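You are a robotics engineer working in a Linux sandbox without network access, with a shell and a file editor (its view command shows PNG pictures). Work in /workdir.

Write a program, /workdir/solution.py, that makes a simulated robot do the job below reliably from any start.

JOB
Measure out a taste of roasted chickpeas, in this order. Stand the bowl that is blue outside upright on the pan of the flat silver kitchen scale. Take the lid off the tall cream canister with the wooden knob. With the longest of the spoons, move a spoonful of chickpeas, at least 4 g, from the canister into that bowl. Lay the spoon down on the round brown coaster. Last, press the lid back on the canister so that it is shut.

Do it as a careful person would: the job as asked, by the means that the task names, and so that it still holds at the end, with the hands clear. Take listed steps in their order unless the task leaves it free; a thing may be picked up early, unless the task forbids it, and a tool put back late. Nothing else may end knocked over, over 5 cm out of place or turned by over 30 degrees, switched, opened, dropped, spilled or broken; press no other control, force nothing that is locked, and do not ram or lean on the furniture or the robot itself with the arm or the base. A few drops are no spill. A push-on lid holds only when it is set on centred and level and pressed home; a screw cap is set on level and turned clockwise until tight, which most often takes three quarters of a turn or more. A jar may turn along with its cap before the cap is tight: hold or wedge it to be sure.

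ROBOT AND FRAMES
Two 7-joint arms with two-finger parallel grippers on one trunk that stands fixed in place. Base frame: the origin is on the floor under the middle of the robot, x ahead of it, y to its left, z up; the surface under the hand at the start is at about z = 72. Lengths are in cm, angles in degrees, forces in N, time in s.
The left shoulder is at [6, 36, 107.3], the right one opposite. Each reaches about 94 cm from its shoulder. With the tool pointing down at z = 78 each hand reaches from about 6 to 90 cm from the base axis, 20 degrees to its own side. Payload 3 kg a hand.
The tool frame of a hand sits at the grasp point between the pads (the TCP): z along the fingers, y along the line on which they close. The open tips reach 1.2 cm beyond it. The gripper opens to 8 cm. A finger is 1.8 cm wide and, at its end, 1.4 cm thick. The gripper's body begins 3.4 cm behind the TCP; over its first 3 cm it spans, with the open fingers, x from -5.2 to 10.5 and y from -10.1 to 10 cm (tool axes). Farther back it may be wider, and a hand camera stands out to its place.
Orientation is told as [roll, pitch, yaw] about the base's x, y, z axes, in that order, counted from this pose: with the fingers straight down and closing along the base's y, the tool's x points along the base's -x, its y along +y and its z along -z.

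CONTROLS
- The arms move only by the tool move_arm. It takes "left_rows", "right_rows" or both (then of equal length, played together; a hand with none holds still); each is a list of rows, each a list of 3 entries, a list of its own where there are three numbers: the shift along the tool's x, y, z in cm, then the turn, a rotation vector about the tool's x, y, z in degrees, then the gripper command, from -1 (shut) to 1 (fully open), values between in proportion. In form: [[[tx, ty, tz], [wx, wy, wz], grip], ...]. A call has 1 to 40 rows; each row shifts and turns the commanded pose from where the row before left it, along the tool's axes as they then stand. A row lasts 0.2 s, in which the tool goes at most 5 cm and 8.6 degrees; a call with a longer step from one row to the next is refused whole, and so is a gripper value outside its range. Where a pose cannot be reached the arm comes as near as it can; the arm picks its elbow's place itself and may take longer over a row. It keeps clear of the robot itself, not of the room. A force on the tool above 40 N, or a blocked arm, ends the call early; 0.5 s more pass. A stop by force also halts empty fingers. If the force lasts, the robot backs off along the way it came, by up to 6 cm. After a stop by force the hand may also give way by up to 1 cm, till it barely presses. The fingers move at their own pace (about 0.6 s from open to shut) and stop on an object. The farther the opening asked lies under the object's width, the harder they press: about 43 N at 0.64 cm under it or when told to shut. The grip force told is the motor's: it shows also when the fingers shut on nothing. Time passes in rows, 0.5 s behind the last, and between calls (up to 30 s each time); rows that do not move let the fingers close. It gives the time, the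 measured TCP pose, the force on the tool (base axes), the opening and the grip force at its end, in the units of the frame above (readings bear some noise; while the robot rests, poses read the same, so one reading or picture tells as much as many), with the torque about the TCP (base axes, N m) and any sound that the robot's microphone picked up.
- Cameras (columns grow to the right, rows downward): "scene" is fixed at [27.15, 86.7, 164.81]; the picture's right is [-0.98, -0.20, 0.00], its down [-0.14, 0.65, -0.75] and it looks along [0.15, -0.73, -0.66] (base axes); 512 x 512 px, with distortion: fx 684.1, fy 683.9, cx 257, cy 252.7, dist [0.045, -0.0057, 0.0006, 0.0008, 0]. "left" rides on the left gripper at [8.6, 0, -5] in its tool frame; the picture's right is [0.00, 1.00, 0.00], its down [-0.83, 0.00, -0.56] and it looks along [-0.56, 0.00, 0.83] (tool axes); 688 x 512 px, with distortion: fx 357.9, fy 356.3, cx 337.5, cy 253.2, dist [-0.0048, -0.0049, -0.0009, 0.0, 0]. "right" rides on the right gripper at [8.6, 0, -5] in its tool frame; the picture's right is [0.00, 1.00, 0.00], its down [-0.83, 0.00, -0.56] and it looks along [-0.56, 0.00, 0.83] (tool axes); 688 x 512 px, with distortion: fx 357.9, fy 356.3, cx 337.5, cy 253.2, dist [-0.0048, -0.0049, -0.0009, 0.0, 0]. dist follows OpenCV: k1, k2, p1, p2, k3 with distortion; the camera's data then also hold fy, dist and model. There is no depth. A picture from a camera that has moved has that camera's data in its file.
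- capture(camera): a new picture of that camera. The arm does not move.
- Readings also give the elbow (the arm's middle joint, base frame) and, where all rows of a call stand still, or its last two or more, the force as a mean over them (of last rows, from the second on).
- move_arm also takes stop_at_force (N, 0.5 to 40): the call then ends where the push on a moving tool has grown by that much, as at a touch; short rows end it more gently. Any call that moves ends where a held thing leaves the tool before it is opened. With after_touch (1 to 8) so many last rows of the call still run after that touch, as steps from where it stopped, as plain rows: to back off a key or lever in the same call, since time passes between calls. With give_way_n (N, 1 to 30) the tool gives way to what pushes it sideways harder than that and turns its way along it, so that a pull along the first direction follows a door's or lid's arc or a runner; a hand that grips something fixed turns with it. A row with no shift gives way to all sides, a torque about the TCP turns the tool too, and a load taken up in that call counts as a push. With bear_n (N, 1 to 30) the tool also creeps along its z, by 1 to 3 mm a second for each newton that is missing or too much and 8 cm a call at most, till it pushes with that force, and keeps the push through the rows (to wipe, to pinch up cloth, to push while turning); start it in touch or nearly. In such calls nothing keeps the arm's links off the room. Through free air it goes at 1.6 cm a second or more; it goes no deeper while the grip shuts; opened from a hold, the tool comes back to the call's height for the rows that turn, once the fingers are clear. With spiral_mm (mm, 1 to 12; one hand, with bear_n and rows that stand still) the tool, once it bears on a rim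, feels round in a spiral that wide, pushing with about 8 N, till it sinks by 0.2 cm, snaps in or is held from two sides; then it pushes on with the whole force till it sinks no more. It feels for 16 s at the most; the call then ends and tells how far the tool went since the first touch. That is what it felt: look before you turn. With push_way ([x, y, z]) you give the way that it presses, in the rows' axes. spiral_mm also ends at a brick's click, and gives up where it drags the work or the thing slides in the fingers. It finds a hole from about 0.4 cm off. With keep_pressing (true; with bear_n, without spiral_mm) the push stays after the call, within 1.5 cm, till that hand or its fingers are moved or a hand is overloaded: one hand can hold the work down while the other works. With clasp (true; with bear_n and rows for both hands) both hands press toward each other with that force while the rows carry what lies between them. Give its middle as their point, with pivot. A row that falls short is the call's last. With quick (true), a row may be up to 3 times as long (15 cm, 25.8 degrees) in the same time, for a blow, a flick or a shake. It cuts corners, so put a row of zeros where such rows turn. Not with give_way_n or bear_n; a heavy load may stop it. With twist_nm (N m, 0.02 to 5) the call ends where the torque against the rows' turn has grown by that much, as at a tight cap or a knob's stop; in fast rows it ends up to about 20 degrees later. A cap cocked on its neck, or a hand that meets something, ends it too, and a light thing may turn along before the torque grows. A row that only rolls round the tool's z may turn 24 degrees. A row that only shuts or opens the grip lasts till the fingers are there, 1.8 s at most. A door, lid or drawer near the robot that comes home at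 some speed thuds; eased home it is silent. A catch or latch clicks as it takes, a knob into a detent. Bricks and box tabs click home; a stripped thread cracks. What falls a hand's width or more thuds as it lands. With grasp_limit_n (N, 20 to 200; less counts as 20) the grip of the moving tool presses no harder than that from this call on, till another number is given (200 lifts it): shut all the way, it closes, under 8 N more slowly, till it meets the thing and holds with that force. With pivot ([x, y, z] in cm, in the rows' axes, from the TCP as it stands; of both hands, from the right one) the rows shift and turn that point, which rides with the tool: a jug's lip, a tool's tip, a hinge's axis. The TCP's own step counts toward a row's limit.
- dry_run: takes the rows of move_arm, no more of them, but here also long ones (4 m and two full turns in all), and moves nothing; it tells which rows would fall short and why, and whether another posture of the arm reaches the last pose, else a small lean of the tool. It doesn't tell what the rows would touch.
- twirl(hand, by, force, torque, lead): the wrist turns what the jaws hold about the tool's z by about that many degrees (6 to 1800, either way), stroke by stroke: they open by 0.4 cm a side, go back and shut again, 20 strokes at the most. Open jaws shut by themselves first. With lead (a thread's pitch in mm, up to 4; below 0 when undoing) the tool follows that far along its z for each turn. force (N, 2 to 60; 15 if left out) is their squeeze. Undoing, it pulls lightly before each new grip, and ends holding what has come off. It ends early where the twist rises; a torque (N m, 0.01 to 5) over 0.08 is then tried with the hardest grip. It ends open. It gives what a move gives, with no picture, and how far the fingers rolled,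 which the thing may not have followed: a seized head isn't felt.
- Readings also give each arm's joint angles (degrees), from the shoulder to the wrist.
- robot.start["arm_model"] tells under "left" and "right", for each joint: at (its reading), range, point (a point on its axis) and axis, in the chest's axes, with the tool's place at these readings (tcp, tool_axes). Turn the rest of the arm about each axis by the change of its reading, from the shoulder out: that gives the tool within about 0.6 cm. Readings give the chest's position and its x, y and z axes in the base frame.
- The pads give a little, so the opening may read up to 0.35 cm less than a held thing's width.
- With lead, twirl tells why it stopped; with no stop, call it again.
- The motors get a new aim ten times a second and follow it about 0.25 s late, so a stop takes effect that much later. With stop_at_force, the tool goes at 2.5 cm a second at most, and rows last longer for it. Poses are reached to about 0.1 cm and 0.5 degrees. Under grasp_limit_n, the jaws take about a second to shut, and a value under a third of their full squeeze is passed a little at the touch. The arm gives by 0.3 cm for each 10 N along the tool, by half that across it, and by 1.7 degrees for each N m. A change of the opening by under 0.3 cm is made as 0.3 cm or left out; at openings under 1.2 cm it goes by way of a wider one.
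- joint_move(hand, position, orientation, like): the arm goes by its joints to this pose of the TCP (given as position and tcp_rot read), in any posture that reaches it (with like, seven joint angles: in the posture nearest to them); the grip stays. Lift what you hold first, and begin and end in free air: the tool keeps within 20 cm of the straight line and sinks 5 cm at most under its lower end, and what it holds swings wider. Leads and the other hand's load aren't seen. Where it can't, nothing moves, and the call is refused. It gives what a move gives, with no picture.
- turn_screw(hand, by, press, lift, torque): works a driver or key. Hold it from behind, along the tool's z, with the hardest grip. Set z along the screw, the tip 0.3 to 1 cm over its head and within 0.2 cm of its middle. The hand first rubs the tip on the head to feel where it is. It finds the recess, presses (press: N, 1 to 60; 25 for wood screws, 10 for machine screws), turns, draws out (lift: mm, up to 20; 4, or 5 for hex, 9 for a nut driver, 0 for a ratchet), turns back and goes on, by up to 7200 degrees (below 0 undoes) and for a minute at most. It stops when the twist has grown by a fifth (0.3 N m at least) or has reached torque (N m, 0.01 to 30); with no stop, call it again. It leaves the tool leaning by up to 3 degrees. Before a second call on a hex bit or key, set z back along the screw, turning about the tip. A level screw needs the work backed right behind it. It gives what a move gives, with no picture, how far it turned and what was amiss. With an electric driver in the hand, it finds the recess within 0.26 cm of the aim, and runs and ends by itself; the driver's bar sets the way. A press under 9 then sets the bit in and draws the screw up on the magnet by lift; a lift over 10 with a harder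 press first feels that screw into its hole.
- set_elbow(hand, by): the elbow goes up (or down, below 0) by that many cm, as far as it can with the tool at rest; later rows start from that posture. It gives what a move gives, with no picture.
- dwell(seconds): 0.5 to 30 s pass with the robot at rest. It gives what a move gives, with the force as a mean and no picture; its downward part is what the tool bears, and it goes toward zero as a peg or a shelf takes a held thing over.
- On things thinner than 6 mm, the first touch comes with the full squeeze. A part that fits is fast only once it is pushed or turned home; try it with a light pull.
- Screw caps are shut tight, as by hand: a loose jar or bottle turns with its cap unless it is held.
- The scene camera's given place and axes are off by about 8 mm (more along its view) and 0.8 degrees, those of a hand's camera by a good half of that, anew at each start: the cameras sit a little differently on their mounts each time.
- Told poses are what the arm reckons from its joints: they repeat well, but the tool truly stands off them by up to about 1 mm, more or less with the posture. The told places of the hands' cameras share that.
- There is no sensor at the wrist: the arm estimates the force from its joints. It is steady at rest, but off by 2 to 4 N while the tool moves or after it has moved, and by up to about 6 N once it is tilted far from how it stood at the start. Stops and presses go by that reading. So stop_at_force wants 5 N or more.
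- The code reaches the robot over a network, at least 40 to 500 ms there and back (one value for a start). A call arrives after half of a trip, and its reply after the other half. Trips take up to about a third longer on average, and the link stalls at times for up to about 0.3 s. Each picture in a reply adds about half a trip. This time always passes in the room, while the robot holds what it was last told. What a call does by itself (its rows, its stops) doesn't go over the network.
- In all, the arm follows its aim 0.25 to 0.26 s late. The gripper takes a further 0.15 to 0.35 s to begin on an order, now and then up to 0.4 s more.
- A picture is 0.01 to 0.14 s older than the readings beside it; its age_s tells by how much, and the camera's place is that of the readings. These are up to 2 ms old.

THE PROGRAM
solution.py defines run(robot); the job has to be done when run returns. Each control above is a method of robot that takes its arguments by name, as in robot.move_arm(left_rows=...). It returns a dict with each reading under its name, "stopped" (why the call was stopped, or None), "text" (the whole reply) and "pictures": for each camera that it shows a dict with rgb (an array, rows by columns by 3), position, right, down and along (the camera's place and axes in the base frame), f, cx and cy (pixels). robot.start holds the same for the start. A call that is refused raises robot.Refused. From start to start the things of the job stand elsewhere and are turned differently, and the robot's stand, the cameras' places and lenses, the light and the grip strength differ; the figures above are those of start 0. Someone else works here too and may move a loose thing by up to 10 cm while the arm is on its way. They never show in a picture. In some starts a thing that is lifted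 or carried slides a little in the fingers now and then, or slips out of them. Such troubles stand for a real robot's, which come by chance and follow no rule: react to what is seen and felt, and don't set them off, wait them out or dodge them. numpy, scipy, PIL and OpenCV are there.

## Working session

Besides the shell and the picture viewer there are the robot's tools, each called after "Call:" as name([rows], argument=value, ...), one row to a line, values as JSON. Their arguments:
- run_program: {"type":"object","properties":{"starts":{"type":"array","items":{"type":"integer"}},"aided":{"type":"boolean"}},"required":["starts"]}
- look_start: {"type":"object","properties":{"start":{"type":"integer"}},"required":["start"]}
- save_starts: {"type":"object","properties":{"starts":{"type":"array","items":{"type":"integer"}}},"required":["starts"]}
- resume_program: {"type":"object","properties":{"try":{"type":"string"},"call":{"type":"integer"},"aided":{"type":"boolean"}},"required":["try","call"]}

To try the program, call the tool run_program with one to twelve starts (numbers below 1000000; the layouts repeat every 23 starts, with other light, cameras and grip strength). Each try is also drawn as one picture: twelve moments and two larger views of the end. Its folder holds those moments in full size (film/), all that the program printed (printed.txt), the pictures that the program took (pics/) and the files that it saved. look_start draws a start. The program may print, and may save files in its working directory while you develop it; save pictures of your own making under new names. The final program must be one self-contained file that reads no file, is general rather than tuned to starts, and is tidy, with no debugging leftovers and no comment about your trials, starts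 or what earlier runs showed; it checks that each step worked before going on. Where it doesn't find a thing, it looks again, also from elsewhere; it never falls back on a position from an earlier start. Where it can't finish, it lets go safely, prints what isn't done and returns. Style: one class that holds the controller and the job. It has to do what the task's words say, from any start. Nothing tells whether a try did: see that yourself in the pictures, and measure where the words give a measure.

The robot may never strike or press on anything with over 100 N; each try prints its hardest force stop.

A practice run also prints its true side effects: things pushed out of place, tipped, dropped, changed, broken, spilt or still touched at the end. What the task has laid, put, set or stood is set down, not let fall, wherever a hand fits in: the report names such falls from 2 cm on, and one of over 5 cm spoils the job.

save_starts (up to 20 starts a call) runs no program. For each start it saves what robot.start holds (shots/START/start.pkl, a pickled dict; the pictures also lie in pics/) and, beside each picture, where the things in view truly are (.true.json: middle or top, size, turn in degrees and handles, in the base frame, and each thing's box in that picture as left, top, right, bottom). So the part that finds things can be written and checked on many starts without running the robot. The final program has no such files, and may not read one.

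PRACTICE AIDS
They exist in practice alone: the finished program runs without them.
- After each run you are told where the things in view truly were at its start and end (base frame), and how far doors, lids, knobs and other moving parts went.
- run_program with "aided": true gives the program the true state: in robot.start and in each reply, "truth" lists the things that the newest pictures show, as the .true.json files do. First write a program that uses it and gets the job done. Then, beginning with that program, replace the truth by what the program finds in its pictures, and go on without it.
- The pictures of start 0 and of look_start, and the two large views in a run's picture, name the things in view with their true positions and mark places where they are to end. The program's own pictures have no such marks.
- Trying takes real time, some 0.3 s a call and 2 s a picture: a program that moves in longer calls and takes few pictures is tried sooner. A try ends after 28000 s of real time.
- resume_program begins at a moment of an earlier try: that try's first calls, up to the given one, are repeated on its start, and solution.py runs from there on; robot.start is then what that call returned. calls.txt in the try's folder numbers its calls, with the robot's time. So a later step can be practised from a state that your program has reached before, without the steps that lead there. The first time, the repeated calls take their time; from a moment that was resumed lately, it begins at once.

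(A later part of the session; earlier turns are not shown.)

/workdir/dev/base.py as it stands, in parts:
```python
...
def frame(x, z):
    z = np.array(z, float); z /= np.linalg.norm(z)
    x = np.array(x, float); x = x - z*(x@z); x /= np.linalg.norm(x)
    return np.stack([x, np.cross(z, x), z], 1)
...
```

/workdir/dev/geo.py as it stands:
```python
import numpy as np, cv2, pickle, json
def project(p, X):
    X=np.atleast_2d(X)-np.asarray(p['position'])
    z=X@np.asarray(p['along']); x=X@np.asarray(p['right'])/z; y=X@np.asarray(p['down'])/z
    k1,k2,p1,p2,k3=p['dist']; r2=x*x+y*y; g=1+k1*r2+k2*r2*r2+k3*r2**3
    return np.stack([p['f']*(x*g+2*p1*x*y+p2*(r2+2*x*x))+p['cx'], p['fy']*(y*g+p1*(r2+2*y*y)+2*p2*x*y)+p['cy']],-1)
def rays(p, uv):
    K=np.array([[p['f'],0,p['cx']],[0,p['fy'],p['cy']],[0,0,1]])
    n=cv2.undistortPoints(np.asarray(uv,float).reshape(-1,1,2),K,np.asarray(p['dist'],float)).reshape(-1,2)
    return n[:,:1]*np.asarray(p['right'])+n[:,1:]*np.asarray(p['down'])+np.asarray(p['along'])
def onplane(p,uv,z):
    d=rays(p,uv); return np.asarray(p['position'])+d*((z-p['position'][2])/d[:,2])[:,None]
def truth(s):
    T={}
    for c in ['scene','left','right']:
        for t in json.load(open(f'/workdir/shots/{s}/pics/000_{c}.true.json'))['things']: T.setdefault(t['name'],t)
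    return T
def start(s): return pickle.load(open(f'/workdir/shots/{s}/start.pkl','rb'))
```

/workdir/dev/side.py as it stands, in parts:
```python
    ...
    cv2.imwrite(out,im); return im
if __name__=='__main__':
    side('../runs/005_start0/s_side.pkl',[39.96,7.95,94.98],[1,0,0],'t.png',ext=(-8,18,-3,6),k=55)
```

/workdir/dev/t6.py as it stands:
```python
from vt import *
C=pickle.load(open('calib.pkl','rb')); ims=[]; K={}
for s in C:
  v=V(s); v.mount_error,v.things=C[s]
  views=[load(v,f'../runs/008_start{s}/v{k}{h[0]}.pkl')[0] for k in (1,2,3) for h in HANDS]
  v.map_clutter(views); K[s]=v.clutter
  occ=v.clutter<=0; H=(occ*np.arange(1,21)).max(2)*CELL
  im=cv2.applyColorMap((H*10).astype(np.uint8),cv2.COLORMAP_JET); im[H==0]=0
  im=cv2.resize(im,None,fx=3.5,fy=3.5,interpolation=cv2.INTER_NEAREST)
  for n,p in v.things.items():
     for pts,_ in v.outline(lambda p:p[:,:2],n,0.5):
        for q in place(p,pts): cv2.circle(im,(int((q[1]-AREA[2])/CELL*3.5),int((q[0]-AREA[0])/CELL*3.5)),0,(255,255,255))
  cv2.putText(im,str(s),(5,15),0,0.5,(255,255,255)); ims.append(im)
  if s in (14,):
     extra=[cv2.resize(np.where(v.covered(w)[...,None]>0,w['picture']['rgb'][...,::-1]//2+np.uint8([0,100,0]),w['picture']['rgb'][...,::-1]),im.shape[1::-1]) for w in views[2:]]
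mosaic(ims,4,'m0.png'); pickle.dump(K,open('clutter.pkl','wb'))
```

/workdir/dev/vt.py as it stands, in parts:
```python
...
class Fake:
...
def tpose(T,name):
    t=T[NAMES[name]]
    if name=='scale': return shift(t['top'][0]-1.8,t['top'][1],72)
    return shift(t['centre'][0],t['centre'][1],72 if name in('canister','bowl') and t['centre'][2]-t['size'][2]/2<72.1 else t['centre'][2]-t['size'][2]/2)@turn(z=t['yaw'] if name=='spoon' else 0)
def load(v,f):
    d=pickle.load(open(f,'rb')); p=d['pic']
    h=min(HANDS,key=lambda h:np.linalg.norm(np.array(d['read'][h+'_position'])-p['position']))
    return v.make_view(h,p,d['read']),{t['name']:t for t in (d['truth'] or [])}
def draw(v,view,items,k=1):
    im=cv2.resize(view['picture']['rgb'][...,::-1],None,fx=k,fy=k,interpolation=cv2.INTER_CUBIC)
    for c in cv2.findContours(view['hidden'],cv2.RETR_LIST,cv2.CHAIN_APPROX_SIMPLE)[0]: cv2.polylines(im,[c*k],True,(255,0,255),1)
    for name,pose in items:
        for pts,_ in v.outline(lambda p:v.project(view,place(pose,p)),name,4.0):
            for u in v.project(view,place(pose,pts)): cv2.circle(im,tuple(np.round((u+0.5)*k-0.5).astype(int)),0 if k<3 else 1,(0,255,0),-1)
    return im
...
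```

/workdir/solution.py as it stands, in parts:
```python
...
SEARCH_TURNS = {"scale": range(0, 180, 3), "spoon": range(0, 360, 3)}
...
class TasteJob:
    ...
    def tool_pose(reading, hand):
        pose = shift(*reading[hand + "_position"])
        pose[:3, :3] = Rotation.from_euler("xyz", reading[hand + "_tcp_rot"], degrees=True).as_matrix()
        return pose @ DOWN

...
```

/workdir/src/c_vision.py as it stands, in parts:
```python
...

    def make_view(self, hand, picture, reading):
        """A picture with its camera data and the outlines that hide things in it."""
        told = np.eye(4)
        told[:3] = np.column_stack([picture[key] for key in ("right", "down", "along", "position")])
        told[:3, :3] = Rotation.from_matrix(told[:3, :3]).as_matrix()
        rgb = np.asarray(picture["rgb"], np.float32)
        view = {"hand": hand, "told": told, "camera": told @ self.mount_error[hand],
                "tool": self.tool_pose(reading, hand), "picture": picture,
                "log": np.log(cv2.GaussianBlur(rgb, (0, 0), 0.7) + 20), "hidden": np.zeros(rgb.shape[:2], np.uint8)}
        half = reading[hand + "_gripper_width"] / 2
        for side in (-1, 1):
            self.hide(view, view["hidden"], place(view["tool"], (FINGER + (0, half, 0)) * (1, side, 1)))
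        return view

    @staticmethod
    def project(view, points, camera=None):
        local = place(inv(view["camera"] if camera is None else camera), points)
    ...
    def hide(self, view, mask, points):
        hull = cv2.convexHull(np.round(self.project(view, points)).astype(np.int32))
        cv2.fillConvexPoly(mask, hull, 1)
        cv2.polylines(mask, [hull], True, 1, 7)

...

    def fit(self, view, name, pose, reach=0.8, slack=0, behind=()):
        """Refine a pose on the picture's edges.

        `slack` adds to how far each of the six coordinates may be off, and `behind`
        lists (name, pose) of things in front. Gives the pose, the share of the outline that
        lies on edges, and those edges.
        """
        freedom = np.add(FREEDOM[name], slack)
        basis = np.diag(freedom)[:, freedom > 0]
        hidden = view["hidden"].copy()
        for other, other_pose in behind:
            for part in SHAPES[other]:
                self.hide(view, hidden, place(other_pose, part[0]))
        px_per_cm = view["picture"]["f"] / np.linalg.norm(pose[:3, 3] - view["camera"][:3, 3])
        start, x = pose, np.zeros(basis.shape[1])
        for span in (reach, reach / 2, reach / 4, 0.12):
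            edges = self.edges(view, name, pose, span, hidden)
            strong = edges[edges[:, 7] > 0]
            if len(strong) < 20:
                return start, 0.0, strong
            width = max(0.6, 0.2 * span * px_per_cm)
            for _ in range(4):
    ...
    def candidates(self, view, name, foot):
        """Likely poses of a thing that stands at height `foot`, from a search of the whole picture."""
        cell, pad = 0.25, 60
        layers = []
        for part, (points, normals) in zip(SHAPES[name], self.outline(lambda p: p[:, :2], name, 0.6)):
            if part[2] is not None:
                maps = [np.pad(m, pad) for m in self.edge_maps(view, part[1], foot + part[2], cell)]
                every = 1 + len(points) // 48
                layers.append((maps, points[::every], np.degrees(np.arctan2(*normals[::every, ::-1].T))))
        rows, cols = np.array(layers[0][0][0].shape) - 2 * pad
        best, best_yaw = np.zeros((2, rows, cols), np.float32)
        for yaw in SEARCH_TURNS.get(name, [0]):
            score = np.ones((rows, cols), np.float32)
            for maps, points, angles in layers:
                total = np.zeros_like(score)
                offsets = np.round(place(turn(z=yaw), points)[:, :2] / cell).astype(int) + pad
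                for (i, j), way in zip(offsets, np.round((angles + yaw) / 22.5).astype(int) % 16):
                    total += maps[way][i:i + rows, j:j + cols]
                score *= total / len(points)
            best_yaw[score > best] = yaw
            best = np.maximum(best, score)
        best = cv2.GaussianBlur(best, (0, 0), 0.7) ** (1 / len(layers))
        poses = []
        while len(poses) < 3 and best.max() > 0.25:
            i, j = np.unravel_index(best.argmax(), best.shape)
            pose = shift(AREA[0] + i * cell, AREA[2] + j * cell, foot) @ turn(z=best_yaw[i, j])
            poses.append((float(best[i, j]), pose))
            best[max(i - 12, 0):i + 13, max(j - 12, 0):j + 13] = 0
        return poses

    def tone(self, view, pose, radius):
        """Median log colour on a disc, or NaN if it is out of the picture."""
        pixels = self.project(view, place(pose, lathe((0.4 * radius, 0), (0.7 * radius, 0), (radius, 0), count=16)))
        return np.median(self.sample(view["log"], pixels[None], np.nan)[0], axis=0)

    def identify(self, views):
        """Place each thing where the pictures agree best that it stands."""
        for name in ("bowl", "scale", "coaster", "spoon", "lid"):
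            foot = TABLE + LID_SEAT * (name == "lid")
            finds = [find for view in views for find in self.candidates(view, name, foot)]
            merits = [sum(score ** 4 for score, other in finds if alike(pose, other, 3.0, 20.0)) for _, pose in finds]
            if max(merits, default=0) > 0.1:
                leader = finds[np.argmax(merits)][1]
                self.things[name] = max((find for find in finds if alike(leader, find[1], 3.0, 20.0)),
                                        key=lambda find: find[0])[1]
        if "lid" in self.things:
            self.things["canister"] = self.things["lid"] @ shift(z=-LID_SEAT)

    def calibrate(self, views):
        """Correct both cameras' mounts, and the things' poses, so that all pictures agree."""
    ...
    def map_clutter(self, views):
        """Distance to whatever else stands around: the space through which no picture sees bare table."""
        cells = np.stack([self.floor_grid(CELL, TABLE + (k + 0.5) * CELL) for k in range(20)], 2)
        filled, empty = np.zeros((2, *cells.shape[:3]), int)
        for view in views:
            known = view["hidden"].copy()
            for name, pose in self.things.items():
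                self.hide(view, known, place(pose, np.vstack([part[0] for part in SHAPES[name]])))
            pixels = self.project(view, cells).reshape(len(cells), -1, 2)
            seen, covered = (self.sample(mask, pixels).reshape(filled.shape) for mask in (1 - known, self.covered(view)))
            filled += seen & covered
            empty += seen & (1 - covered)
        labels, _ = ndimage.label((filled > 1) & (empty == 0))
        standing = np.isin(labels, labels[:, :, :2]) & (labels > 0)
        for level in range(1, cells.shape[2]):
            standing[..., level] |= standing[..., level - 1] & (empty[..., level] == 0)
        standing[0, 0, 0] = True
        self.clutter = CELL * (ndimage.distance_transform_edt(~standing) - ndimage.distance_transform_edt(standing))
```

View /workdir/dev/m0.png

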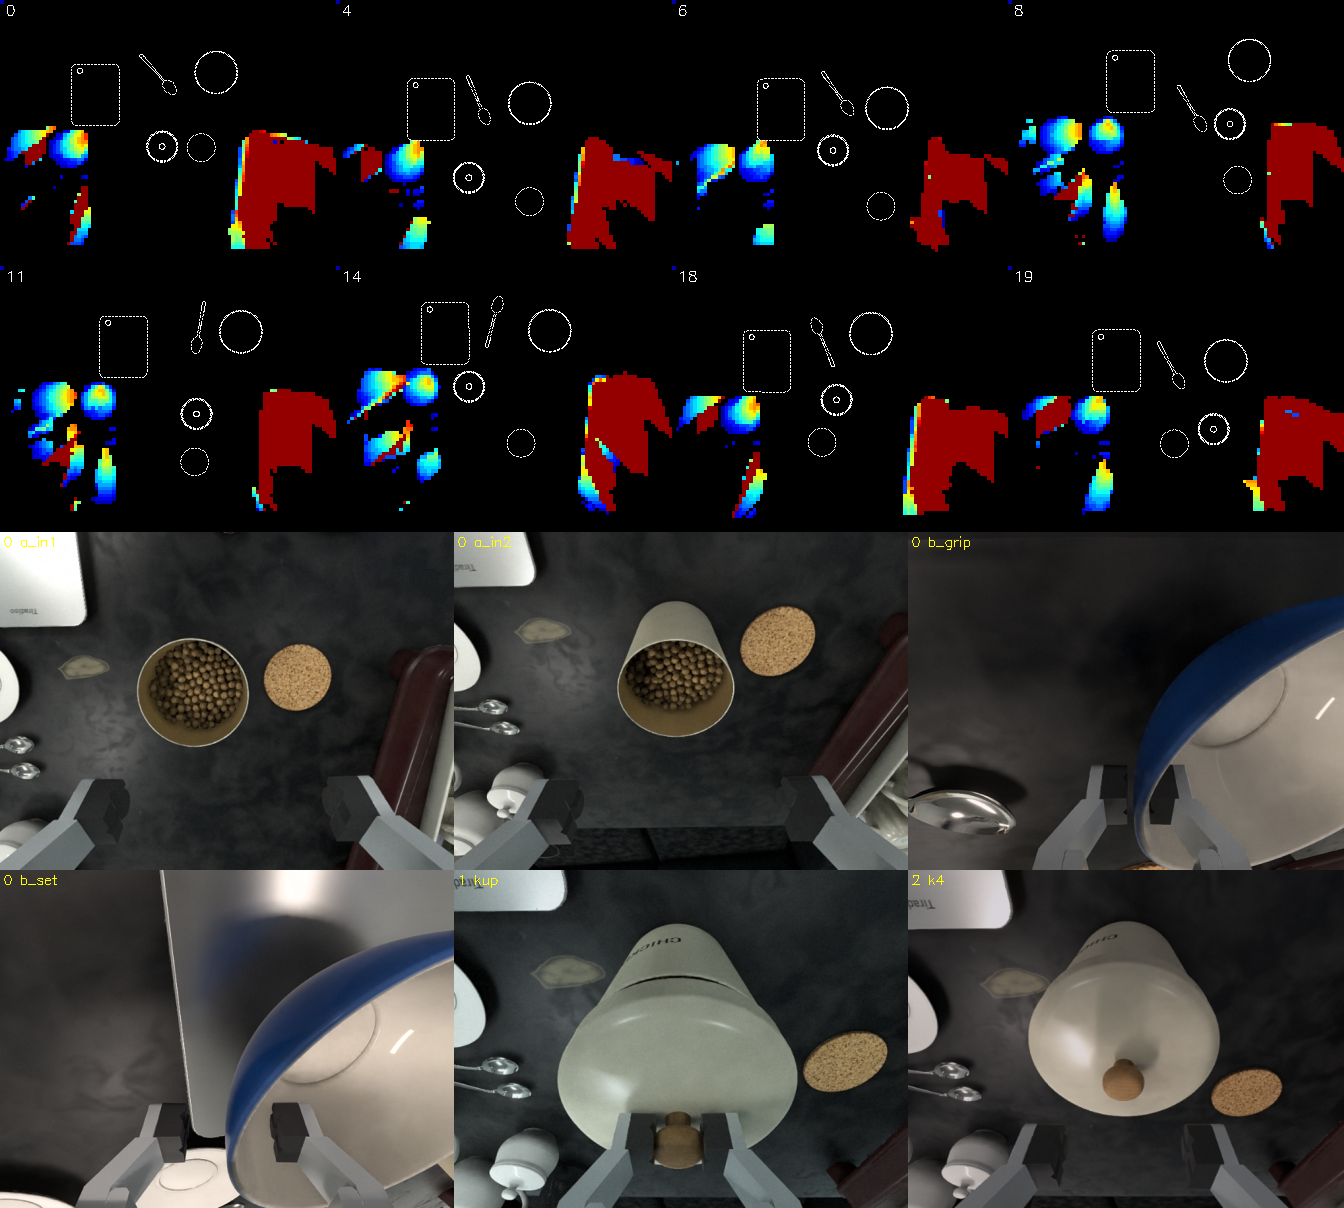

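```bash
cd /workdir; cat > src/a_head.py <<'E'
"""Spoon a taste of chickpeas from a lidded canister into a bowl on a kitchen scale.

Things are found with the hand cameras by matching their outlines. Grasps, places
and headings are chosen for reach and clearance. Poses are 4 x 4 matrices in the
base frame; lengths are in cm and angles in degrees.
"""
import itertools

import cv2
import numpy as np
from scipy import ndimage, optimize
from scipy.spatial.transform import Rotation


def shift(x=0.0, y=0.0, z=0.0):
    pose = np.eye(4)
    pose[:3, 3] = x, y, z
    return pose


def turn(x=0.0, y=0.0, z=0.0):
    """Rotation by a rotation vector."""
    pose = np.eye(4)
    pose[:3, :3] = cv2.Rodrigues(np.radians([x, y, z], dtype=float))[0]
    return pose


def nudge(delta):
    return shift(*delta[:3]) @ turn(*delta[3:])


def inv(pose):
    return np.linalg.inv(pose)


def place(pose, points):
    """Points of a frame as seen from outside it; with many poses, one set for each."""
    moved = np.asarray(points) @ np.swapaxes(pose[..., :3, :3], -1, -2)
    return moved + (pose[:3, 3] if pose.ndim == 2 else pose[..., None, :3, 3])


def rotvec(pose):
    return Rotation.from_matrix(pose[:3, :3]).as_rotvec(degrees=True)


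def heading(pose):
    return np.degrees(np.arctan2(pose[1, 0] - pose[0, 1], pose[0, 0] + pose[1, 1]))


def tilt(pose):
    return np.degrees(np.arccos(min(pose[2, 2], 1.0)))


def wrap(angle):
    return (angle + 180.0) % 360.0 - 180.0


def apart(a, b):
    """Level distance between two poses."""
    return float(np.linalg.norm(a[:2, 3] - b[:2, 3]))


def alike(a, b, distance, angle=180.0):
    step = inv(a) @ b
    return np.linalg.norm(step[:3, 3]) < distance and np.linalg.norm(rotvec(step)) <= angle


def dot(a, b):
    return (a * b).sum(-1, keepdims=True)


def unit(vector):
    return vector / np.sqrt(dot(vector, vector) + 1e-9)


def merit(room):
    """The worth of a margin: it rises steeply at first and levels off at a few cm."""
    return 1 - np.exp(-np.maximum(room, -10) / 1.5)


def lathe(*profile, count=96):
    """Points of a round body from its (radius, height) profile."""
    a = np.linspace(0, 2 * np.pi, count, endpoint=False)
    return np.vstack([np.c_[r * np.cos(a), r * np.sin(a), np.full(count, z)] for r, z in profile])


def block(xs, ys, zs, step=99.0):
    """Grid of points that fills a box, corners included."""
    axes = [np.linspace(lo, hi, int(np.ceil((hi - lo) / step)) + 1) for lo, hi in (xs, ys, zs)]
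    return np.array(list(itertools.product(*axes)))


def scale_plate():
    corner = lathe((2.0, 1.6), (2.0, 1.8), count=32)
    return np.vstack([corner + (x, y, 0) for x in (-9.0, 9.0) for y in (-6.5, 6.5)])


def spoon_bowl():
    shell = lathe((1.0, 1.4), (0.93, 0.95), (0.75, 0.5), (0.45, 0.15), count=48)
    x = shell[:, 0]
    return np.c_[6.43 + 3.02 * x, 1.93 * shell[:, 1] * (1 - 0.12 * x), shell[:, 2]]


def spoon_handle(first, last):
    return np.array([(x, side * half, z + up) for x, half, z in HANDLE[first:last + 1]
                     for side in (-1, 1) for up in (-0.08, 0.08)])


def handle_grip(from_end, lean, facing=180):
    """A tool pose in the spoon's frame, with the finger tips just above the table."""
    height = 0.1 + 1.2 * np.cos(np.radians(lean)) + 0.9 * abs(np.sin(np.radians(lean)))
    return shift(from_end - 9.45, 0, height) @ turn(y=-lean) @ turn(z=facing) @ DOWN


def tip_path(rim, *stations):
    """Spoon poses over a vessel, from its tip's (way past the middle, depth under the rim, pitch)."""
    return np.array([shift(x, 0, rim - depth) @ turn(y=pitch) @ inv(SPOON_TIP) for x, depth, pitch in stations])


# The robot.
HANDS = ("left", "right")
SIDE = {"left": 1, "right": -1}
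SHOULDER = {hand: np.array([6.0, 36.0 * SIDE[hand], 107.3]) for hand in HANDS}
UPPER_ARM, FOREARM, WRIST_BACK, WRIST_ASIDE = 32.65, 39.3, 20.7, 8.8
WRIST_MIDDLE, WRIST_SWING = {"left": -45.0, "right": 45.0}, 164.0
DOWN, CAMERA, OPEN = turn(y=180), shift(8.6, 0, -5), 8.0
FINGER = np.vstack([block((-1.2, 1.2), (-0.3, 1.8), (-1, 1.6)), block((-1.5, 1.5), (0.3, 3.3), (-4.5, -2))])
HAND = np.vstack([block((-0.9, 0.9), (-2.7, 2.7), (1.2, 1.2)), block((-1.2, 1.2), (-4.3, 4.3), (-2, -2)),
                  block((-2.8, 2.8), (-10.2, 10.2), (-10.4, -3.4), 3.5), block((-5.2, -5.2), (-3, 3), (-7, -3.4)),
                  block((7, 10.5), (-1.7, 1.7), (-7, -3.4)), lathe((5, -14), (5, -20), (5, -26), count=8)])
# Stances of the left hand, mirrored for the right one: x, y, z, yaw and pitch.
SURVEY = ((48, 16, 112, 0, 18), (65, 16, 108, 0, 13), (58, 24, 110, -90, 8))
PARKED = (32, 52, 115, 0, 0)

# The table and the things. A thing's frame lies in the middle of its foot.
TABLE, AREA, CELL = 72.0, (15.0, 110.0, -60.0, 60.0), 1.25
CANISTER_HEIGHT, LID_SEAT, BOWL_HEIGHT = 13.5, 12.1, 6.8
PAN, DISPLAY, BUTTON = shift(1.8, 0, 1.8), shift(-8.6, 0, 1.8), shift(-8.6, -5.5, 1.8)
SPOON_TIP, SPOON_REST = shift(9.45, 0, 1.4), shift(-2.4, 0, 0.35) @ turn(y=-2)
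# The spoon's handle from its end on: place along the spoon, half width, height.
HANDLE = np.array([(-9.45, 0.15, 0.25), (-9.3, 0.38, 0.23), (-8.9, 0.55, 0.17), (-7.2, 0.57, 0.15),
                   (-5.6, 0.52, 0.42), (-1.6, 0.37, 1.07), (0.4, 0.28, 1.45), (2.1, 0.26, 1.68),
                   (3.5, 0.36, 1.48)])
# Weights on log red, green and blue: what is stronger inside an outline than outside.
BRIGHT, WHITE, DARK = (1 / 3, 1 / 3, 1 / 3), (1, 0, 0), (-1, 0, 0)
ORANGE, BLUE, MIRROR = (1, 0, -1), (-1, 0, 1), (0.33, 0.34, 0.33)
# Convex parts of each thing: points, contrast, the height at which a coarse search
# looks for it (or None), and whether the thing's other parts can hide it.
SHAPES = {
    "bowl": [(lathe((7.38, 6.8)), WHITE, 6.8, False),
             (lathe((7.62, 6.7), (7.38, 5.6), (6.85, 4.2), (6.0, 2.8), (4.75, 1.5), (3.3, 0.5), (3.2, 0)),
              BLUE, 6.7, False)],
    "scale": [(scale_plate(), BRIGHT, 1.8, False), (place(BUTTON, lathe((0.92, 0.2))), DARK, 2.0, False)],
    "coaster": [(lathe((4.97, 0.1), (4.97, 0.6)), ORANGE, 0.5, False)],
    "canister": [(lathe((5.3, 0), (5.3, 13.5)), BRIGHT, None, False), (lathe((5.1, 13.5)), ORANGE, 13.5, False)],
    "lid": [(lathe((5.57, 0), (5.57, 1.3), (5.4, 1.7), (4.8, 2.0), (3.0, 2.4)), BRIGHT, 1.3, False),
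            (lathe((0.8, 3.45), (1.03, 3.7), (1.03, 4.0), (0.8, 4.27), (0.4, 4.4)), ORANGE, 3.85, False)],
    "spoon": [(spoon_bowl(), MIRROR, 1.4, True), (spoon_handle(0, 4), MIRROR, 0.25, True),
              (spoon_handle(3, 6), MIRROR, 0.9, True), (spoon_handle(5, 8), MIRROR, None, True)],
}
BODY = {name: np.vstack([part[0] for part in parts]) for name, parts in SHAPES.items()}
# Each thing as an obstacle: a box's half length and half width, a rounding around it, its height.
SOLID = {"bowl": (0, 0, 7.6, 6.8), "scale": (9, 6.5, 2, 2.0), "coaster": (0, 0, 5, 0.6),
         "canister": (0, 0, 5.3, 13.5), "lid": (0, 0, 5.6, 4.4), "spoon": (7.8, 0, 1.7, 1.8)}
# How far a thing's six coordinates may be off: where it stands, and on top of that when it is loose.
FREEDOM = dict.fromkeys(SHAPES, (2, 2, 0, 0, 0, 0)) | {"scale": (2, 2, 0, 0, 0, 10), "spoon": (2, 2, 0, 15, 0, 10)}
LOOSE = {"bowl": (0, 0, 1, 8, 8, 0), "lid": (0, 0, 0.3, 4, 4, 0), "spoon": (0, 0, 0.2, 0, 4, 0),
         "canister": (0, 0, 1, 0, 0, 0)}

# Handling. Grips are tool poses in a thing's frame.
HEADINGS = np.array([turn(z=yaw) for yaw in range(0, 360, 15)])
RIM_GRIPS = np.array([shift(7.05, 0, 5.8) @ turn(y=12) @ turn(z=side) @ DOWN for side in (90, -90)])
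KNOB_GRIP = shift(z=3.95) @ DOWN
SCOOP_GRIPS = np.array([handle_grip(*grip) for grip in ((5, 20), (5.5, 25), (5.2, 14), (6.2, 22), (4.3, 15), (5.5, 33))])
CARRY_GRIPS = np.array([handle_grip(*grip) for grip in itertools.product((5, 7.5, 10), (15, 0), (180, 0))])
GAP = {"bowl": 3.5, "lid": 4.6, "spoon": 2.6}
GRIP_WIDTH = {"bowl": (0.25, 1.6), "lid": (0.7, 2.4), "spoon": (0.2, 1.4)}
HOVER, GUARD_N, LEAST_ROOM, WANTED_GRAMS = 13.0, 7.0, 0.4, 5
SCOOP = tip_path(CANISTER_HEIGHT, (-0.5, -2, 55), (-0.3, 3.8, 55), (1, 5.3, 50), (2.6, 5.9, 44), (4.1, 5.8, 38),
                 (4.3, 4.3, 30), (4.3, 2.5, 20), (4.3, 0.5, 9), (4.1, -1, 0), (3, -2.8, -6))
POUR = tip_path(BOWL_HEIGHT, (2, -3.0, -6), (2, 2, 20), (1, 4.5, 58))
E
cat > src/b_motion.py <<'E'


class TasteJob:
    """The controller of both arms and the job that it does."""

    def __init__(self, robot):
        self.robot = robot
        self.reading = robot.start
        self.opening = dict.fromkeys(HANDS, OPEN)
        self.mount_error = dict.fromkeys(HANDS, np.eye(4))
        self.things = {}
        self.clutter = None
        self.table_box = None
        self.hand = "left"
        self.held = None
        self.in_hand = self.hold_bias = np.eye(4)
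        self.sounds = []
        self.empty_grams = None

    # ------------------------------------------------------------------ moving

    def tool(self, hand=None):
        hand = hand or self.hand
        pose = shift(*self.reading[hand + "_position"])
        pose[:3, :3] = Rotation.from_euler("xyz", self.reading[hand + "_tcp_rot"], degrees=True).as_matrix()
        return pose @ DOWN

    @staticmethod
    def stance(hand, x, y, z, yaw, pitch):
        return shift(x, SIDE[hand] * y, z) @ turn(z=SIDE[hand] * yaw) @ turn(y=pitch) @ DOWN

    def send(self, paths, **options):
        """One call that leads hands through poses, one a row."""
        rows = {}
        for hand, path in paths.items():
            steps = [inv(a) @ b for a, b in zip([self.tool(hand), *path], path)]
            rows[hand + "_rows"] = [[step[:3, 3].tolist(), rotvec(step).tolist(), self.opening[hand] / 4 - 1]
                                    for step in steps]
        self.reading = self.robot.move_arm(**rows, **options)
        self.sounds.append(str(self.reading.get("heard")))
        if self.held:
            self.things[self.held] = self.tool() @ self.in_hand
            if self.reading[self.hand + "_gripper_width"] < GRIP_WIDTH[self.held][0]:
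                name, self.held = self.held, None
                raise RuntimeError(f"the {name} slipped out of the fingers")

    def play(self, paths, **options):
        """Follow paths of any length; False if a hand stopped short."""
        length = max(map(len, paths.values()))
        for first in range(0, length, 40):
            piece = {hand: (path + path[-1:] * length)[first:min(first + 40, length)] for hand, path in paths.items()}
            self.send(piece, **options)
            if self.reading["stopped"] or not all(alike(self.tool(h), piece[h][-1], 0.8, 3.0) for h in piece):
                return False
        return True

    def attitude(self, hand, pose):
        """The tool's tilt and its yaw, counted so that the wrist never turns through its stop."""
        yaw = heading(pose @ DOWN)
        x, y, _ = pose[:3, 3] - SHOULDER[hand]
        about = np.degrees(np.arctan2(y, x)) + self.posture(hand, pose)[2]
        return np.append(rotvec(turn(z=-yaw) @ pose @ DOWN)[:2], about + wrap(yaw - about))

    def route(self, hand, goals, step=3.0, spin=7.5, pivot=(0, 0, 0)):
        """Poses through the goals, on which the point `pivot` of the tool's frame goes straight."""
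        poses = [self.tool(hand)]
        for goal in goals:
            a, b = (np.append(place(pose, pivot), self.attitude(hand, pose)) for pose in (poses[-1], goal))
            count = int(max(np.linalg.norm((b - a)[:3]) / step, np.linalg.norm((b - a)[3:]) / spin)) + 1
            for mix in np.linspace(a, b, count + 1)[1:]:
                poses.append(shift(*mix[:3]) @ turn(z=mix[5]) @ turn(*mix[3:5]) @ DOWN @ inv(shift(*pivot)))
        return poses[1:]

    def move(self, goals, step=3.0, spin=7.5, pivot=(0, 0, 0), **options):
        return self.play({self.hand: self.route(self.hand, goals, step, spin, pivot)}, **options)

    def go(self, goals, *pace, **options):
        if not self.move(goals, *pace, **options):
            raise RuntimeError(f"the {self.hand} hand stopped short: {self.reading['stopped'] or 'out of reach'}")

    def rise(self, height, step=3.0):
        self.go([shift(z=height) @ self.tool()], step)

    def stay(self, rows=1, **options):
        self.send({self.hand: [self.tool()] * rows}, **options)

    def set_jaws(self, opening):
        self.opening[self.hand] = opening
        self.stay(3)

    def travel(self, goal, step=3.2, spin=7.5, pivot=(0, 0, 0), ignore=()):
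        """Go to a pose over or round what is in the way; a load is kept as low as may be."""
        line = np.array([self.tool(), *self.route(self.hand, [goal], step, spin, pivot)])
        across = unit(np.cross(goal[:3, 3] - line[0, :3, 3], (0, 0, 1)))
        bow = np.sin(np.linspace(0, np.pi, len(line)))[:, None] * across
        lowest, wanted, toll = line[:, 2, 3].min(), 1.3 if self.held else 3.0, 3.0 if self.held else 0.5
        detours = itertools.product((0, 1, 2, 3, 4.5, 6, 8, 10, 13, 16, 20, 25, 30), (0, 5, -5, 10, -10, 16, -16))
        best, least = None, np.inf
        for lift, aside in sorted(detours, key=lambda detour: toll * detour[0] + abs(detour[1])):
            path = line.copy()
            path[:, :3, 3] += aside * bow
            path[:, 2, 3] = np.maximum(path[:, 2, 3], lowest + lift)
            want = np.maximum(wanted - self.hand_room(self.hand, path, ignore, self.load()), 0)
            want += np.maximum(1.0 - self.arm_room(self.hand, path), 0)
            cost = toll * lift + abs(aside) + 100 * (want.max() + want.mean())
            if cost < least:
                best, least = path, cost
            if not want.any():
                break
        stops = [pose for pose in (best[0], *best[1:-1], best[-1], goal) if not alike(pose, line[0], 0.05, 0.1)]
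        self.go(stops or [goal], 1.25 * step, 1.1 * spin, pivot)

    def use(self, hand):
        """Make a hand the working one, with the other one out of its way."""
        self.hand = HANDS[1 - HANDS.index(hand)]
        self.park()
        self.hand = hand

    def park(self):
        goal = self.stance(self.hand, *PARKED)
        if not alike(self.tool(), goal, 2.0):
            self.travel(goal)
E
cat > src/c_plan.py <<'E'

    # ------------------------------------------------------------------ planning

    @staticmethod
    def posture(hand, poses):
        """With the elbow up: the wrist's place, its bend and its twist for tool poses."""
        across, along = poses[..., :3, 0], poses[..., :3, 2]
        wrist = flange = poses[..., :3, 3] - WRIST_BACK * along
        for _ in range(3):
            line = wrist - SHOULDER[hand]
            reach, line = np.sqrt(dot(line, line)), unit(line)
            cosine = (reach ** 2 + FOREARM ** 2 - UPPER_ARM ** 2) / (2 * reach * FOREARM)
            slope = np.arccos(np.clip(cosine, -1, 1)) + np.radians(12)
            forearm = np.cos(slope) * line + np.sin(slope) * unit(line * line[..., 2:] - (0, 0, 1))
            outward = unit(forearm - dot(forearm, along) * along)
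            wrist = flange - WRIST_ASIDE * outward
        bend = np.degrees(np.arccos(dot(forearm, along)))[..., 0]
        twist = np.degrees(np.arctan2(dot(np.cross(outward, across), along), -dot(outward, across)))[..., 0]
        return wrist, bend, WRIST_MIDDLE[hand] + wrap(twist - WRIST_MIDDLE[hand])

    def arm_room(self, hand, poses):
        """Margin to the arm's full stretch, a straight wrist and the wrist's stop, all scaled as cm."""
        wrist, bend, twist = self.posture(hand, poses)
        stretch = UPPER_ARM + FOREARM - 0.5 - np.linalg.norm(wrist - SHOULDER[hand], axis=-1)
        return np.minimum.reduce([stretch, bend / 6, (WRIST_SWING - np.abs(twist - WRIST_MIDDLE[hand])) / 10])

    def clearance(self, points, ignore=()):
        """Distance from points to the nearest thing or clutter."""
        cells = (points - (AREA[0], AREA[2], TABLE + CELL / 2)) / CELL
        nearest = ndimage.map_coordinates(self.clutter, np.moveaxis(cells, -1, 0), order=1, mode="nearest")
        for name, pose in self.things.items():
            if name != self.held and name not in ignore:
                length, width, rounding, height = SOLID[name]
                local = place(inv(pose), points)
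                side = np.hypot(*np.moveaxis(np.maximum(np.abs(local[..., :2]) - (length, width), 0), -1, 0)) - rounding
                top = local[..., 2] - height
                gap = np.hypot(np.maximum(side, 0), np.maximum(top, 0)) + np.minimum(np.maximum(side, top), 0)
                nearest = np.minimum(nearest, gap)
        return nearest

    def load(self):
        """Points of the held thing in the tool's frame."""
        return place(self.in_hand, BODY[self.held][::5]) if self.held else np.zeros((0, 3))

    def hand_room(self, hand, poses, ignore=(), load=np.zeros((0, 3))):
        wrist = self.clearance(self.posture(hand, poses)[0][..., None, :], ignore)[..., 0] - 6.5
        return np.minimum(self.clearance(place(poses, np.vstack([HAND, load])), ignore).min(-1), wrist)

    def room(self, hand, poses, ignore=(), load=np.zeros((0, 3))):
        return np.minimum(self.hand_room(hand, poses, ignore, load), self.arm_room(hand, poses))

    def effort(self, hand, poses):
        """A small cost for the wrist's turn from its present pose to each of these."""
        return np.abs(self.posture(hand, poses)[2] - self.posture(hand, self.tool(hand))[2]) / 1500

    def roomiest(self, paths, ignore=(), cost=0.0):
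        """Index of the best among paths of the working hand, an array of shape (paths, poses, 4, 4)."""
        room = self.room(self.hand, paths, ignore).min(1)
        best = np.argmax(merit(room) - self.effort(self.hand, paths[:, 0]) - cost)
        if room[best] < 0:
            raise RuntimeError(f"the {self.hand} hand has no room")
        return best

    def plan_transfer(self, name, grips, target, base):
        """Hand and grip with which a round thing is best brought to a target pose on the thing `base`."""
        plans = []
        for hand, grip in itertools.product(HANDS, grips):
            picks = self.things[name] @ HEADINGS @ grip
            room = self.room(hand, picks, (name,))
            there = self.room(hand, target @ HEADINGS @ grip, (name, base))
            swing = np.abs(self.posture(hand, picks)[2][:, None] - self.posture(hand, target @ HEADINGS @ grip)[2])
            worth = (merit(np.minimum(room[:, None], there)) - swing / 1000).max(1) - self.effort(hand, picks)
            best = worth.argmax()
            plans.append((worth[best] + 0.05 * (hand == self.hand), hand, HEADINGS[best] @ grip))
        return max(plans, key=lambda plan: plan[0])[1:]

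    def spoon_room(self, hand, grips, name, path):
        """For each grip, the margin with which the hand leads the spoon along a path at a thing."""
        poses = self.things[name] @ HEADINGS[:, None, None] @ path[:, None] @ grips
        return self.room(hand, poses, ("spoon", "coaster")).min(1).max(0)

    def plan_spoon(self, grips, scooping):
        """Hand and grip for what the spoon has still to do, and whether it can be taken so where it lies."""
        plans = []
        for hand in HANDS:
            pick = self.room(hand, self.things["spoon"] @ grips, ("spoon", "coaster"))
            work = rest = self.spoon_room(hand, grips, "coaster", SPOON_REST[None])
            if scooping:
                work = np.minimum(self.spoon_room(hand, grips, "canister", SCOOP[1::2]),
                                  self.spoon_room(hand, grips, "bowl", POUR))
            for index, grip in enumerate(grips):
                worth = sum(weight * max(merit(room[index]) + (room[index] > LEAST_ROOM), floor)
                            for weight, room, floor in ((1.0, work, -np.inf), (0.6, pick, 0), (0.3, rest, 0)))
                plans.append((worth - 0.02 * index, hand, grip, pick[index] > LEAST_ROOM))
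        return max(plans, key=lambda plan: plan[0])[1:]

    def free_place(self, next_hand, next_grip):
        """A pose on the bare table for the held thing, from which a hand can take it up again."""
        low, high = self.table_box
        spots = block((low[0], high[0]), (low[1], high[1]), (TABLE, TABLE), 2.5)
        spots = spots[self.clearance(spots + (0, 0, 0.5)) > SOLID[self.held][2] + 1]
        poses = (np.array([shift(*spot) for spot in spots])[:, None] @ HEADINGS[::2]).reshape(-1, 4, 4)
        points = place(poses, BODY[self.held][::5])
        room = np.minimum(points[..., :2] - low, high - points[..., :2]).min((1, 2)) + 3
        room = np.minimum(room, 0.6 * self.clearance(points).min(1))
        if self.held == "lid":
            for name, point, needed in (("spoon", (-4.5, 0, 0), 14.5), ("coaster", (0, 0, 0), 12)):
                gap = np.linalg.norm(poses[:, :3, 3] - place(self.things[name], point), axis=1) - needed
                room = np.minimum(room, np.maximum(gap, 0.6 + 0.05 * gap))
        cost = np.linalg.norm(poses[:, :2, 3] - self.things[self.held][:2, 3], axis=1) / 300
        keep = np.argsort(cost - merit(room))[:900]
        poses, tools = poses[keep], poses[keep] @ inv(self.in_hand)
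        room = np.minimum.reduce([room[keep], self.room(self.hand, tools), self.room(next_hand, poses @ next_grip)])
        if not len(room) or room.max() < 0:
            raise RuntimeError(f"there is no free place for the {self.held}")
        return poses[np.argmax(merit(room) - cost[keep] - self.effort(self.hand, tools))]
E
git mv 2>/dev/null; mv src/c_vision.py src/d_vision.py; python3 - <<'E'
p='src/d_vision.py'
s=open(p).read()
s=s.replace('''    def make_view(self, hand, picture, reading):
        """A picture with its camera data and the outlines that hide things in it."""
''','''    def snap(self, hand):
        """A new picture with its camera data and a mask of the fingers."""
        picture = self.robot.capture(camera=hand)["pictures"][hand]
''')
s=s.replace('''        view = {"hand": hand, "told": told, "camera": told @ self.mount_error[hand],
                "tool": self.tool_pose(reading, hand), "picture": picture,
''','''        view = {"hand": hand, "told": told, "camera": told @ self.mount_error[hand], "picture": picture,
''')
s=s.replace('half = reading[hand','half = self.reading[hand').replace('place(view["tool"], (FINGER','place(self.tool(hand), (FINGER')
s=s.replace("slack=0, behind=()","slack=0")
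a=s.index('        `slack` adds'); b=s.index('        freedom = np.add')
s=s[:a]+'''        `slack` adds to how far each of the six coordinates may be off. Gives the pose, the
        share of the visible outline that lies on edges, and those edges.
        """
'''+s[b:]
s=s.replace('''        hidden = view["hidden"].copy()
        for other, other_pose in behind:
            for part in SHAPES[other]:
                self.hide(view, hidden, place(other_pose, part[0]))
''','''        hidden = self.screened(view, name, pose[2, 3] + SOLID[name][3])
''')
s=s.replace('''    @staticmethod
    def sample(''','''    def screened(self, view, name, top):
        """Mask of the fingers and of the things that may hide a thing whose top is at this height."""
        mask = view["hidden"].copy()
        for other, pose in self.things.items():
            if name not in (other, self.held) and (other == self.held or pose[2, 3] + SOLID[other][3] > top + 1):
                for part in SHAPES[other]:
                    self.hide(view, mask, place(pose, part[0]))
        return mask

    @staticmethod
    def sample(''')
s=s.replace("for yaw in SEARCH_TURNS.get(name, [0]):","for yaw in range(0, 360, 3) if FREEDOM[name][5] else [0]:")
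s=s.replace("place(pose, np.vstack([part[0] for part in SHAPES[name]]))","place(pose, BODY[name])")
s=s.replace('''        standing[0, 0, 0] = True
''','''        standing[0, 0, 0] = True
        standing = np.pad(standing, ((0, 0), (0, 0), (0, 8)))
''')
a=s.index('    def tone('); b=s.index('    def identify(')
s=s[:a]+s[b:]
open(p,'w').write(s)
E
cat > src/e_job.py <<'E'

    def look(self, name, slack=0):
        """Update a thing's pose from a new picture; False if it isn't seen there."""
        view, known = self.snap(self.hand), self.things[name]
        finds = [self.fit(view, name, known, slack=slack)]
        if finds[0][1] < 0.75:
            for foot in {round(known[2, 3], 1), TABLE}:
                finds += [self.fit(view, name, guess, slack=slack)
                          for _, guess in self.candidates(view, name, foot) if apart(guess, known) < 25]
        pose, support, edges = max(finds, key=lambda find: find[1] * min(len(find[2]), 100))
        if support < 0.55 or len(edges) < 30:
            return False
        if name == "lid" and self.lid_is_on():
            self.things["canister"] = shift(*pose[:2, 3], TABLE)
        self.things[name] = pose
        return True

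    def lid_is_on(self):
        return self.held != "lid" and alike(self.things["lid"], shift(z=LID_SEAT) @ self.things["canister"], 0.8)

    def lookouts(self, point, heights):
        """Bring the camera over a point, to another side of it at each turn of the loop."""
        cost = np.zeros(len(HEADINGS))
        for height in heights:
            poses = shift(*point) @ HEADINGS @ shift(4, 6, height) @ turn(y=-20) @ turn(z=180) @ DOWN @ inv(CAMERA)
            best = self.roomiest(poses[:, None], cost=cost)
            cost += np.roll(0.5 * np.abs(np.linspace(-1, 1, len(cost))), best)
            self.travel(poses[best])
            yield

    def find(self, name, slack=0):
        """Look for a thing from here and, if need be, from other places."""
        if not self.look(name, slack):
            top = place(self.things[name], (0, 0, SOLID[name][3]))
            if not any(self.look(name, slack) for _ in self.lookouts(top, (28, 32, 36))):
                raise RuntimeError(f"the {name} is not to be seen")

    def survey(self):
        """Find all things with both cameras, calibrate these, and map the clutter."""
        views = []
        for lap in range(3):
            for x, y, z, yaw, pitch in SURVEY:
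                goals = {hand: self.stance(hand, x - 5 * lap, y + 5 * lap, z + 3 * lap, yaw, pitch) for hand in HANDS}
                self.play({hand: self.route(hand, [goals[hand]]) for hand in HANDS})
                views += [self.snap(hand) for hand in HANDS]
            self.identify(views)
            if len(self.things) == len(SHAPES):
                break
        else:
            raise RuntimeError("not found: " + ", ".join(set(SHAPES) - set(self.things)))
        self.calibrate(views)
        self.map_clutter(views)
        points = np.vstack([place(pose, BODY[name]) for name, pose in self.things.items()])
        points = points[points[:, 2] < TABLE + 2, :2]
        self.table_box = points.min(0), points.max(0)

    # ------------------------------------------------------------------ handling

    def take(self, name, plan):
        """Grasp a thing with the hand and grip that `plan` gives, and follow it if it is moved."""
        for _ in range(5):
            hand, grip = plan()
            self.use(hand)
            self.opening[hand] = GAP[name]
            planned = self.things[name]
            self.travel(shift(z=HOVER) @ self.upright(name) @ grip)
            self.find(name)
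            if alike(planned, self.things[name], 1.5, 25) and self.descend(name, grip) and self.grasp(name):
                return
        raise RuntimeError(f"the {name} could not be grasped")

    def upright(self, name):
        return shift(*self.things[name][:3, 3]) @ turn(z=heading(self.things[name]))

    def descend(self, name, grip):
        """Lower the open fingers round a thing; False if it has gone or something is in the way."""
        goal = self.upright(name) @ grip
        self.travel(shift(z=HOVER - 3) @ goal)
        there = self.move([shift(z=3) @ goal], 0.5, stop_at_force=GUARD_N) and self.look(name)
        if there and alike(goal, self.upright(name) @ grip, 0.8, 5):
            goal = self.upright(name) @ grip
            goals = [shift(z=2) @ goal, shift(z=-0.5 * (name == "spoon")) @ goal]
            self.move(goals, 0.4, stop_at_force=5 if name == "spoon" else GUARD_N)
            if self.tool()[2, 3] < goal[2, 3] + 0.4:
                if name == "spoon":
                    self.rise(0.15)
                return True
        self.rise(HOVER - 3)
        self.find(name)
        return False

    def grasp(self, name):
        self.set_jaws(0.0)
        narrowest, widest = GRIP_WIDTH[name]
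        if narrowest < self.reading[self.hand + "_gripper_width"] < widest:
            view = self.snap(self.hand)
            pose, support, _ = self.fit(view, name, self.things[name])
            if support > 0.4:
                self.held, self.in_hand = name, inv(self.tool()) @ pose
                self.hold_bias = inv(self.fit(view, name, pose, 0.4, LOOSE[name])[0]) @ pose
                return True
        self.set_jaws(GAP[name])
        self.rise(HOVER)
        self.find(name)
        return False

    def check_hold(self):
        """See how the held thing lies in the fingers now; gives the picture."""
        view = self.snap(self.hand)
        pose, support, _ = self.fit(view, self.held, self.things[self.held] @ inv(self.hold_bias), 0.8, LOOSE[self.held])
        if support > 0.45:
            self.things[self.held] = pose @ self.hold_bias
            self.in_hand = inv(self.tool()) @ self.things[self.held]
        return view

    def holding(self, pose):
        """The tool pose that brings the held thing to a pose."""
        return pose @ inv(self.in_hand)

    def best_heading(self, target, path, ignore=()):
        """The turn about a target's axis at which the held thing is best led along a path there."""
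        return target @ HEADINGS[self.roomiest(self.holding(target @ HEADINGS[:, None] @ path), ignore)]

    def release(self):
        name, self.held = self.held, None
        self.set_jaws(GAP[name])
        self.go([shift(z=3) @ self.tool(), shift(z=HOVER) @ self.tool()], 1.5)

    def set_down(self, pose, base=None):
        """Carry the held thing to a pose, lower it till it rests there, and let go."""
        name = self.held
        self.travel(shift(z=1.8) @ self.holding(pose), 2.0, 5.0, self.in_hand[:3, 3])
        self.check_hold()
        goal = self.holding(pose)
        beyond = 0.0 if name == "spoon" else 1.5
        touched = not self.move([shift(z=1.2) @ goal, shift(z=-beyond) @ goal], 0.3, stop_at_force=6)
        if touched and self.tool()[2, 3] > goal[2, 3] + 1.0:
            self.rise(2.0)
            raise RuntimeError(f"something is in the way of the {name}")
        self.release()

    # ------------------------------------------------------------------ the job

    def stand_bowl(self):
        if self.held != "bowl":
            self.take("bowl", lambda: self.plan_transfer("bowl", RIM_GRIPS, self.things["scale"] @ PAN, "scale"))
            self.rise(3.4, 1.0)
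            self.check_hold()
        self.set_down(self.best_heading(self.things["scale"] @ PAN, np.eye(4)[None], ("scale",)))
        self.find("bowl", LOOSE["bowl"])
        self.empty_grams = self.weigh()
        if not alike(self.things["bowl"], self.things["scale"] @ PAN, 2.0) or tilt(self.things["bowl"]) > 6:
            raise RuntimeError("the bowl does not stand in the middle of the pan")
        self.things["bowl"] = shift(*self.things["bowl"][:2, 3], TABLE + PAN[2, 3])

    def weigh(self):
        front = place(self.things["scale"] @ DISPLAY, (-4, 0, 0))
        for _ in self.lookouts(front, (26, 24, 28)):
            if self.look("scale"):
                return 0
        return None

    def knob_plan(self):
        return self.plan_transfer("lid", [KNOB_GRIP], shift(z=LID_SEAT) @ self.things["canister"], "canister")

    def open_canister(self):
        if self.held != "lid":
            self.take("lid", self.knob_plan)
            self.rise(3.0, 0.3)
            self.check_hold()
        self.set_down(self.free_place(self.hand, inv(self.in_hand)))
        self.find("lid")

    def take_spoon(self, scooping):
        """Get the spoon into a hand that can do what is left, by way of the table if need be."""
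        grips = SCOOP_GRIPS if scooping else np.vstack([SCOOP_GRIPS, CARRY_GRIPS[::2]])
        hand, grip, in_reach = self.plan_spoon(grips, scooping)
        if self.held or not in_reach:
            if not self.held:
                self.take("spoon", self.any_spoon_grip)
                self.rise(3.0, 1.0)
            self.set_down(self.free_place(hand, grip))
            self.find("spoon")

        def plan():
            hand, grip, in_reach = self.plan_spoon(grips, scooping)
            if not in_reach:
                raise RuntimeError("the spoon's handle is blocked")
            return hand, grip

        self.take("spoon", plan)
        self.rise(3.0, 1.0)
        self.check_hold()

    def any_spoon_grip(self):
        rooms = [self.room(hand, self.things["spoon"] @ CARRY_GRIPS, ("spoon", "coaster")) for hand in HANDS]
        hand, grip = np.unravel_index(np.argmax(merit(np.array(rooms)) - 0.01 * np.arange(len(CARRY_GRIPS))), (2, len(CARRY_GRIPS)))
        return HANDS[hand], CARRY_GRIPS[grip]

    def lead_spoon(self, poses, step, spin, **options):
        self.go(self.holding(poses), step, spin, place(self.in_hand, SPOON_TIP[:3, 3]), **options)

    def serve(self):
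        if self.held != "spoon":
            self.take_spoon(True)
        over = self.best_heading(self.things["canister"], SCOOP)
        self.travel(shift(z=4) @ self.holding(over @ SCOOP[0]))
        self.check_hold()
        self.find("canister")
        over = self.best_heading(self.things["canister"], SCOOP)
        self.travel(self.holding(over @ SCOOP[0]))
        self.lead_spoon(over @ SCOOP[1:], 0.4, 3.0, stop_at_force=10)
        self.check_hold()
        over = self.best_heading(self.things["bowl"], POUR)
        self.travel(self.holding(over @ POUR[0]), 1.0, 3.0, place(self.in_hand, (6.4, 0, 1.4)))
        self.check_hold()
        self.lead_spoon(over @ POUR[1:], 0.6, 4.0)
        self.stay(3)
        self.rise(6.0)
        self.weigh()

    def rest_spoon(self):
        if self.held != "spoon" or self.spoon_room(self.hand, inv(self.in_hand)[None], "coaster", SPOON_REST[None]) < LEAST_ROOM:
            self.take_spoon(False)
        over = self.best_heading(self.things["coaster"], SPOON_REST[None], ("coaster",))
        self.travel(shift(z=HOVER - 3) @ self.holding(over @ SPOON_REST))
        self.find("coaster")
        self.set_down(self.best_heading(self.things["coaster"], SPOON_REST[None], ("coaster",)) @ SPOON_REST)
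        self.find("spoon")

    def shut_canister(self):
        if self.held != "lid":
            self.take("lid", self.knob_plan)
            self.rise(2.0, 1.0)
        seat = self.best_heading(shift(z=LID_SEAT) @ self.things["canister"], np.eye(4)[None], ("canister",))
        self.travel(shift(z=4.5) @ self.holding(seat), 2.5)
        self.check_hold()
        self.find("canister")
        seat = shift(*self.things["canister"][:2, 3], TABLE + LID_SEAT) @ turn(z=heading(seat))
        self.travel(shift(z=3) @ self.holding(seat), ignore=("canister",))
        self.sounds = []
        self.move([shift(z=-0.5) @ self.holding(seat)], 0.25, stop_at_force=8)
        if self.things["lid"][2, 3] > seat[2, 3] + 0.6:
            self.stay(5, bear_n=12, spiral_mm=7)
        self.stay(8, bear_n=28)
        self.release()
        self.find("lid", LOOSE["lid"])

    def run(self):
        steps = (self.survey, self.stand_bowl, self.open_canister, self.serve, self.rest_spoon, self.shut_canister)
        for step in steps:
            self.do(step)
        self.park()

    def do(self, step):
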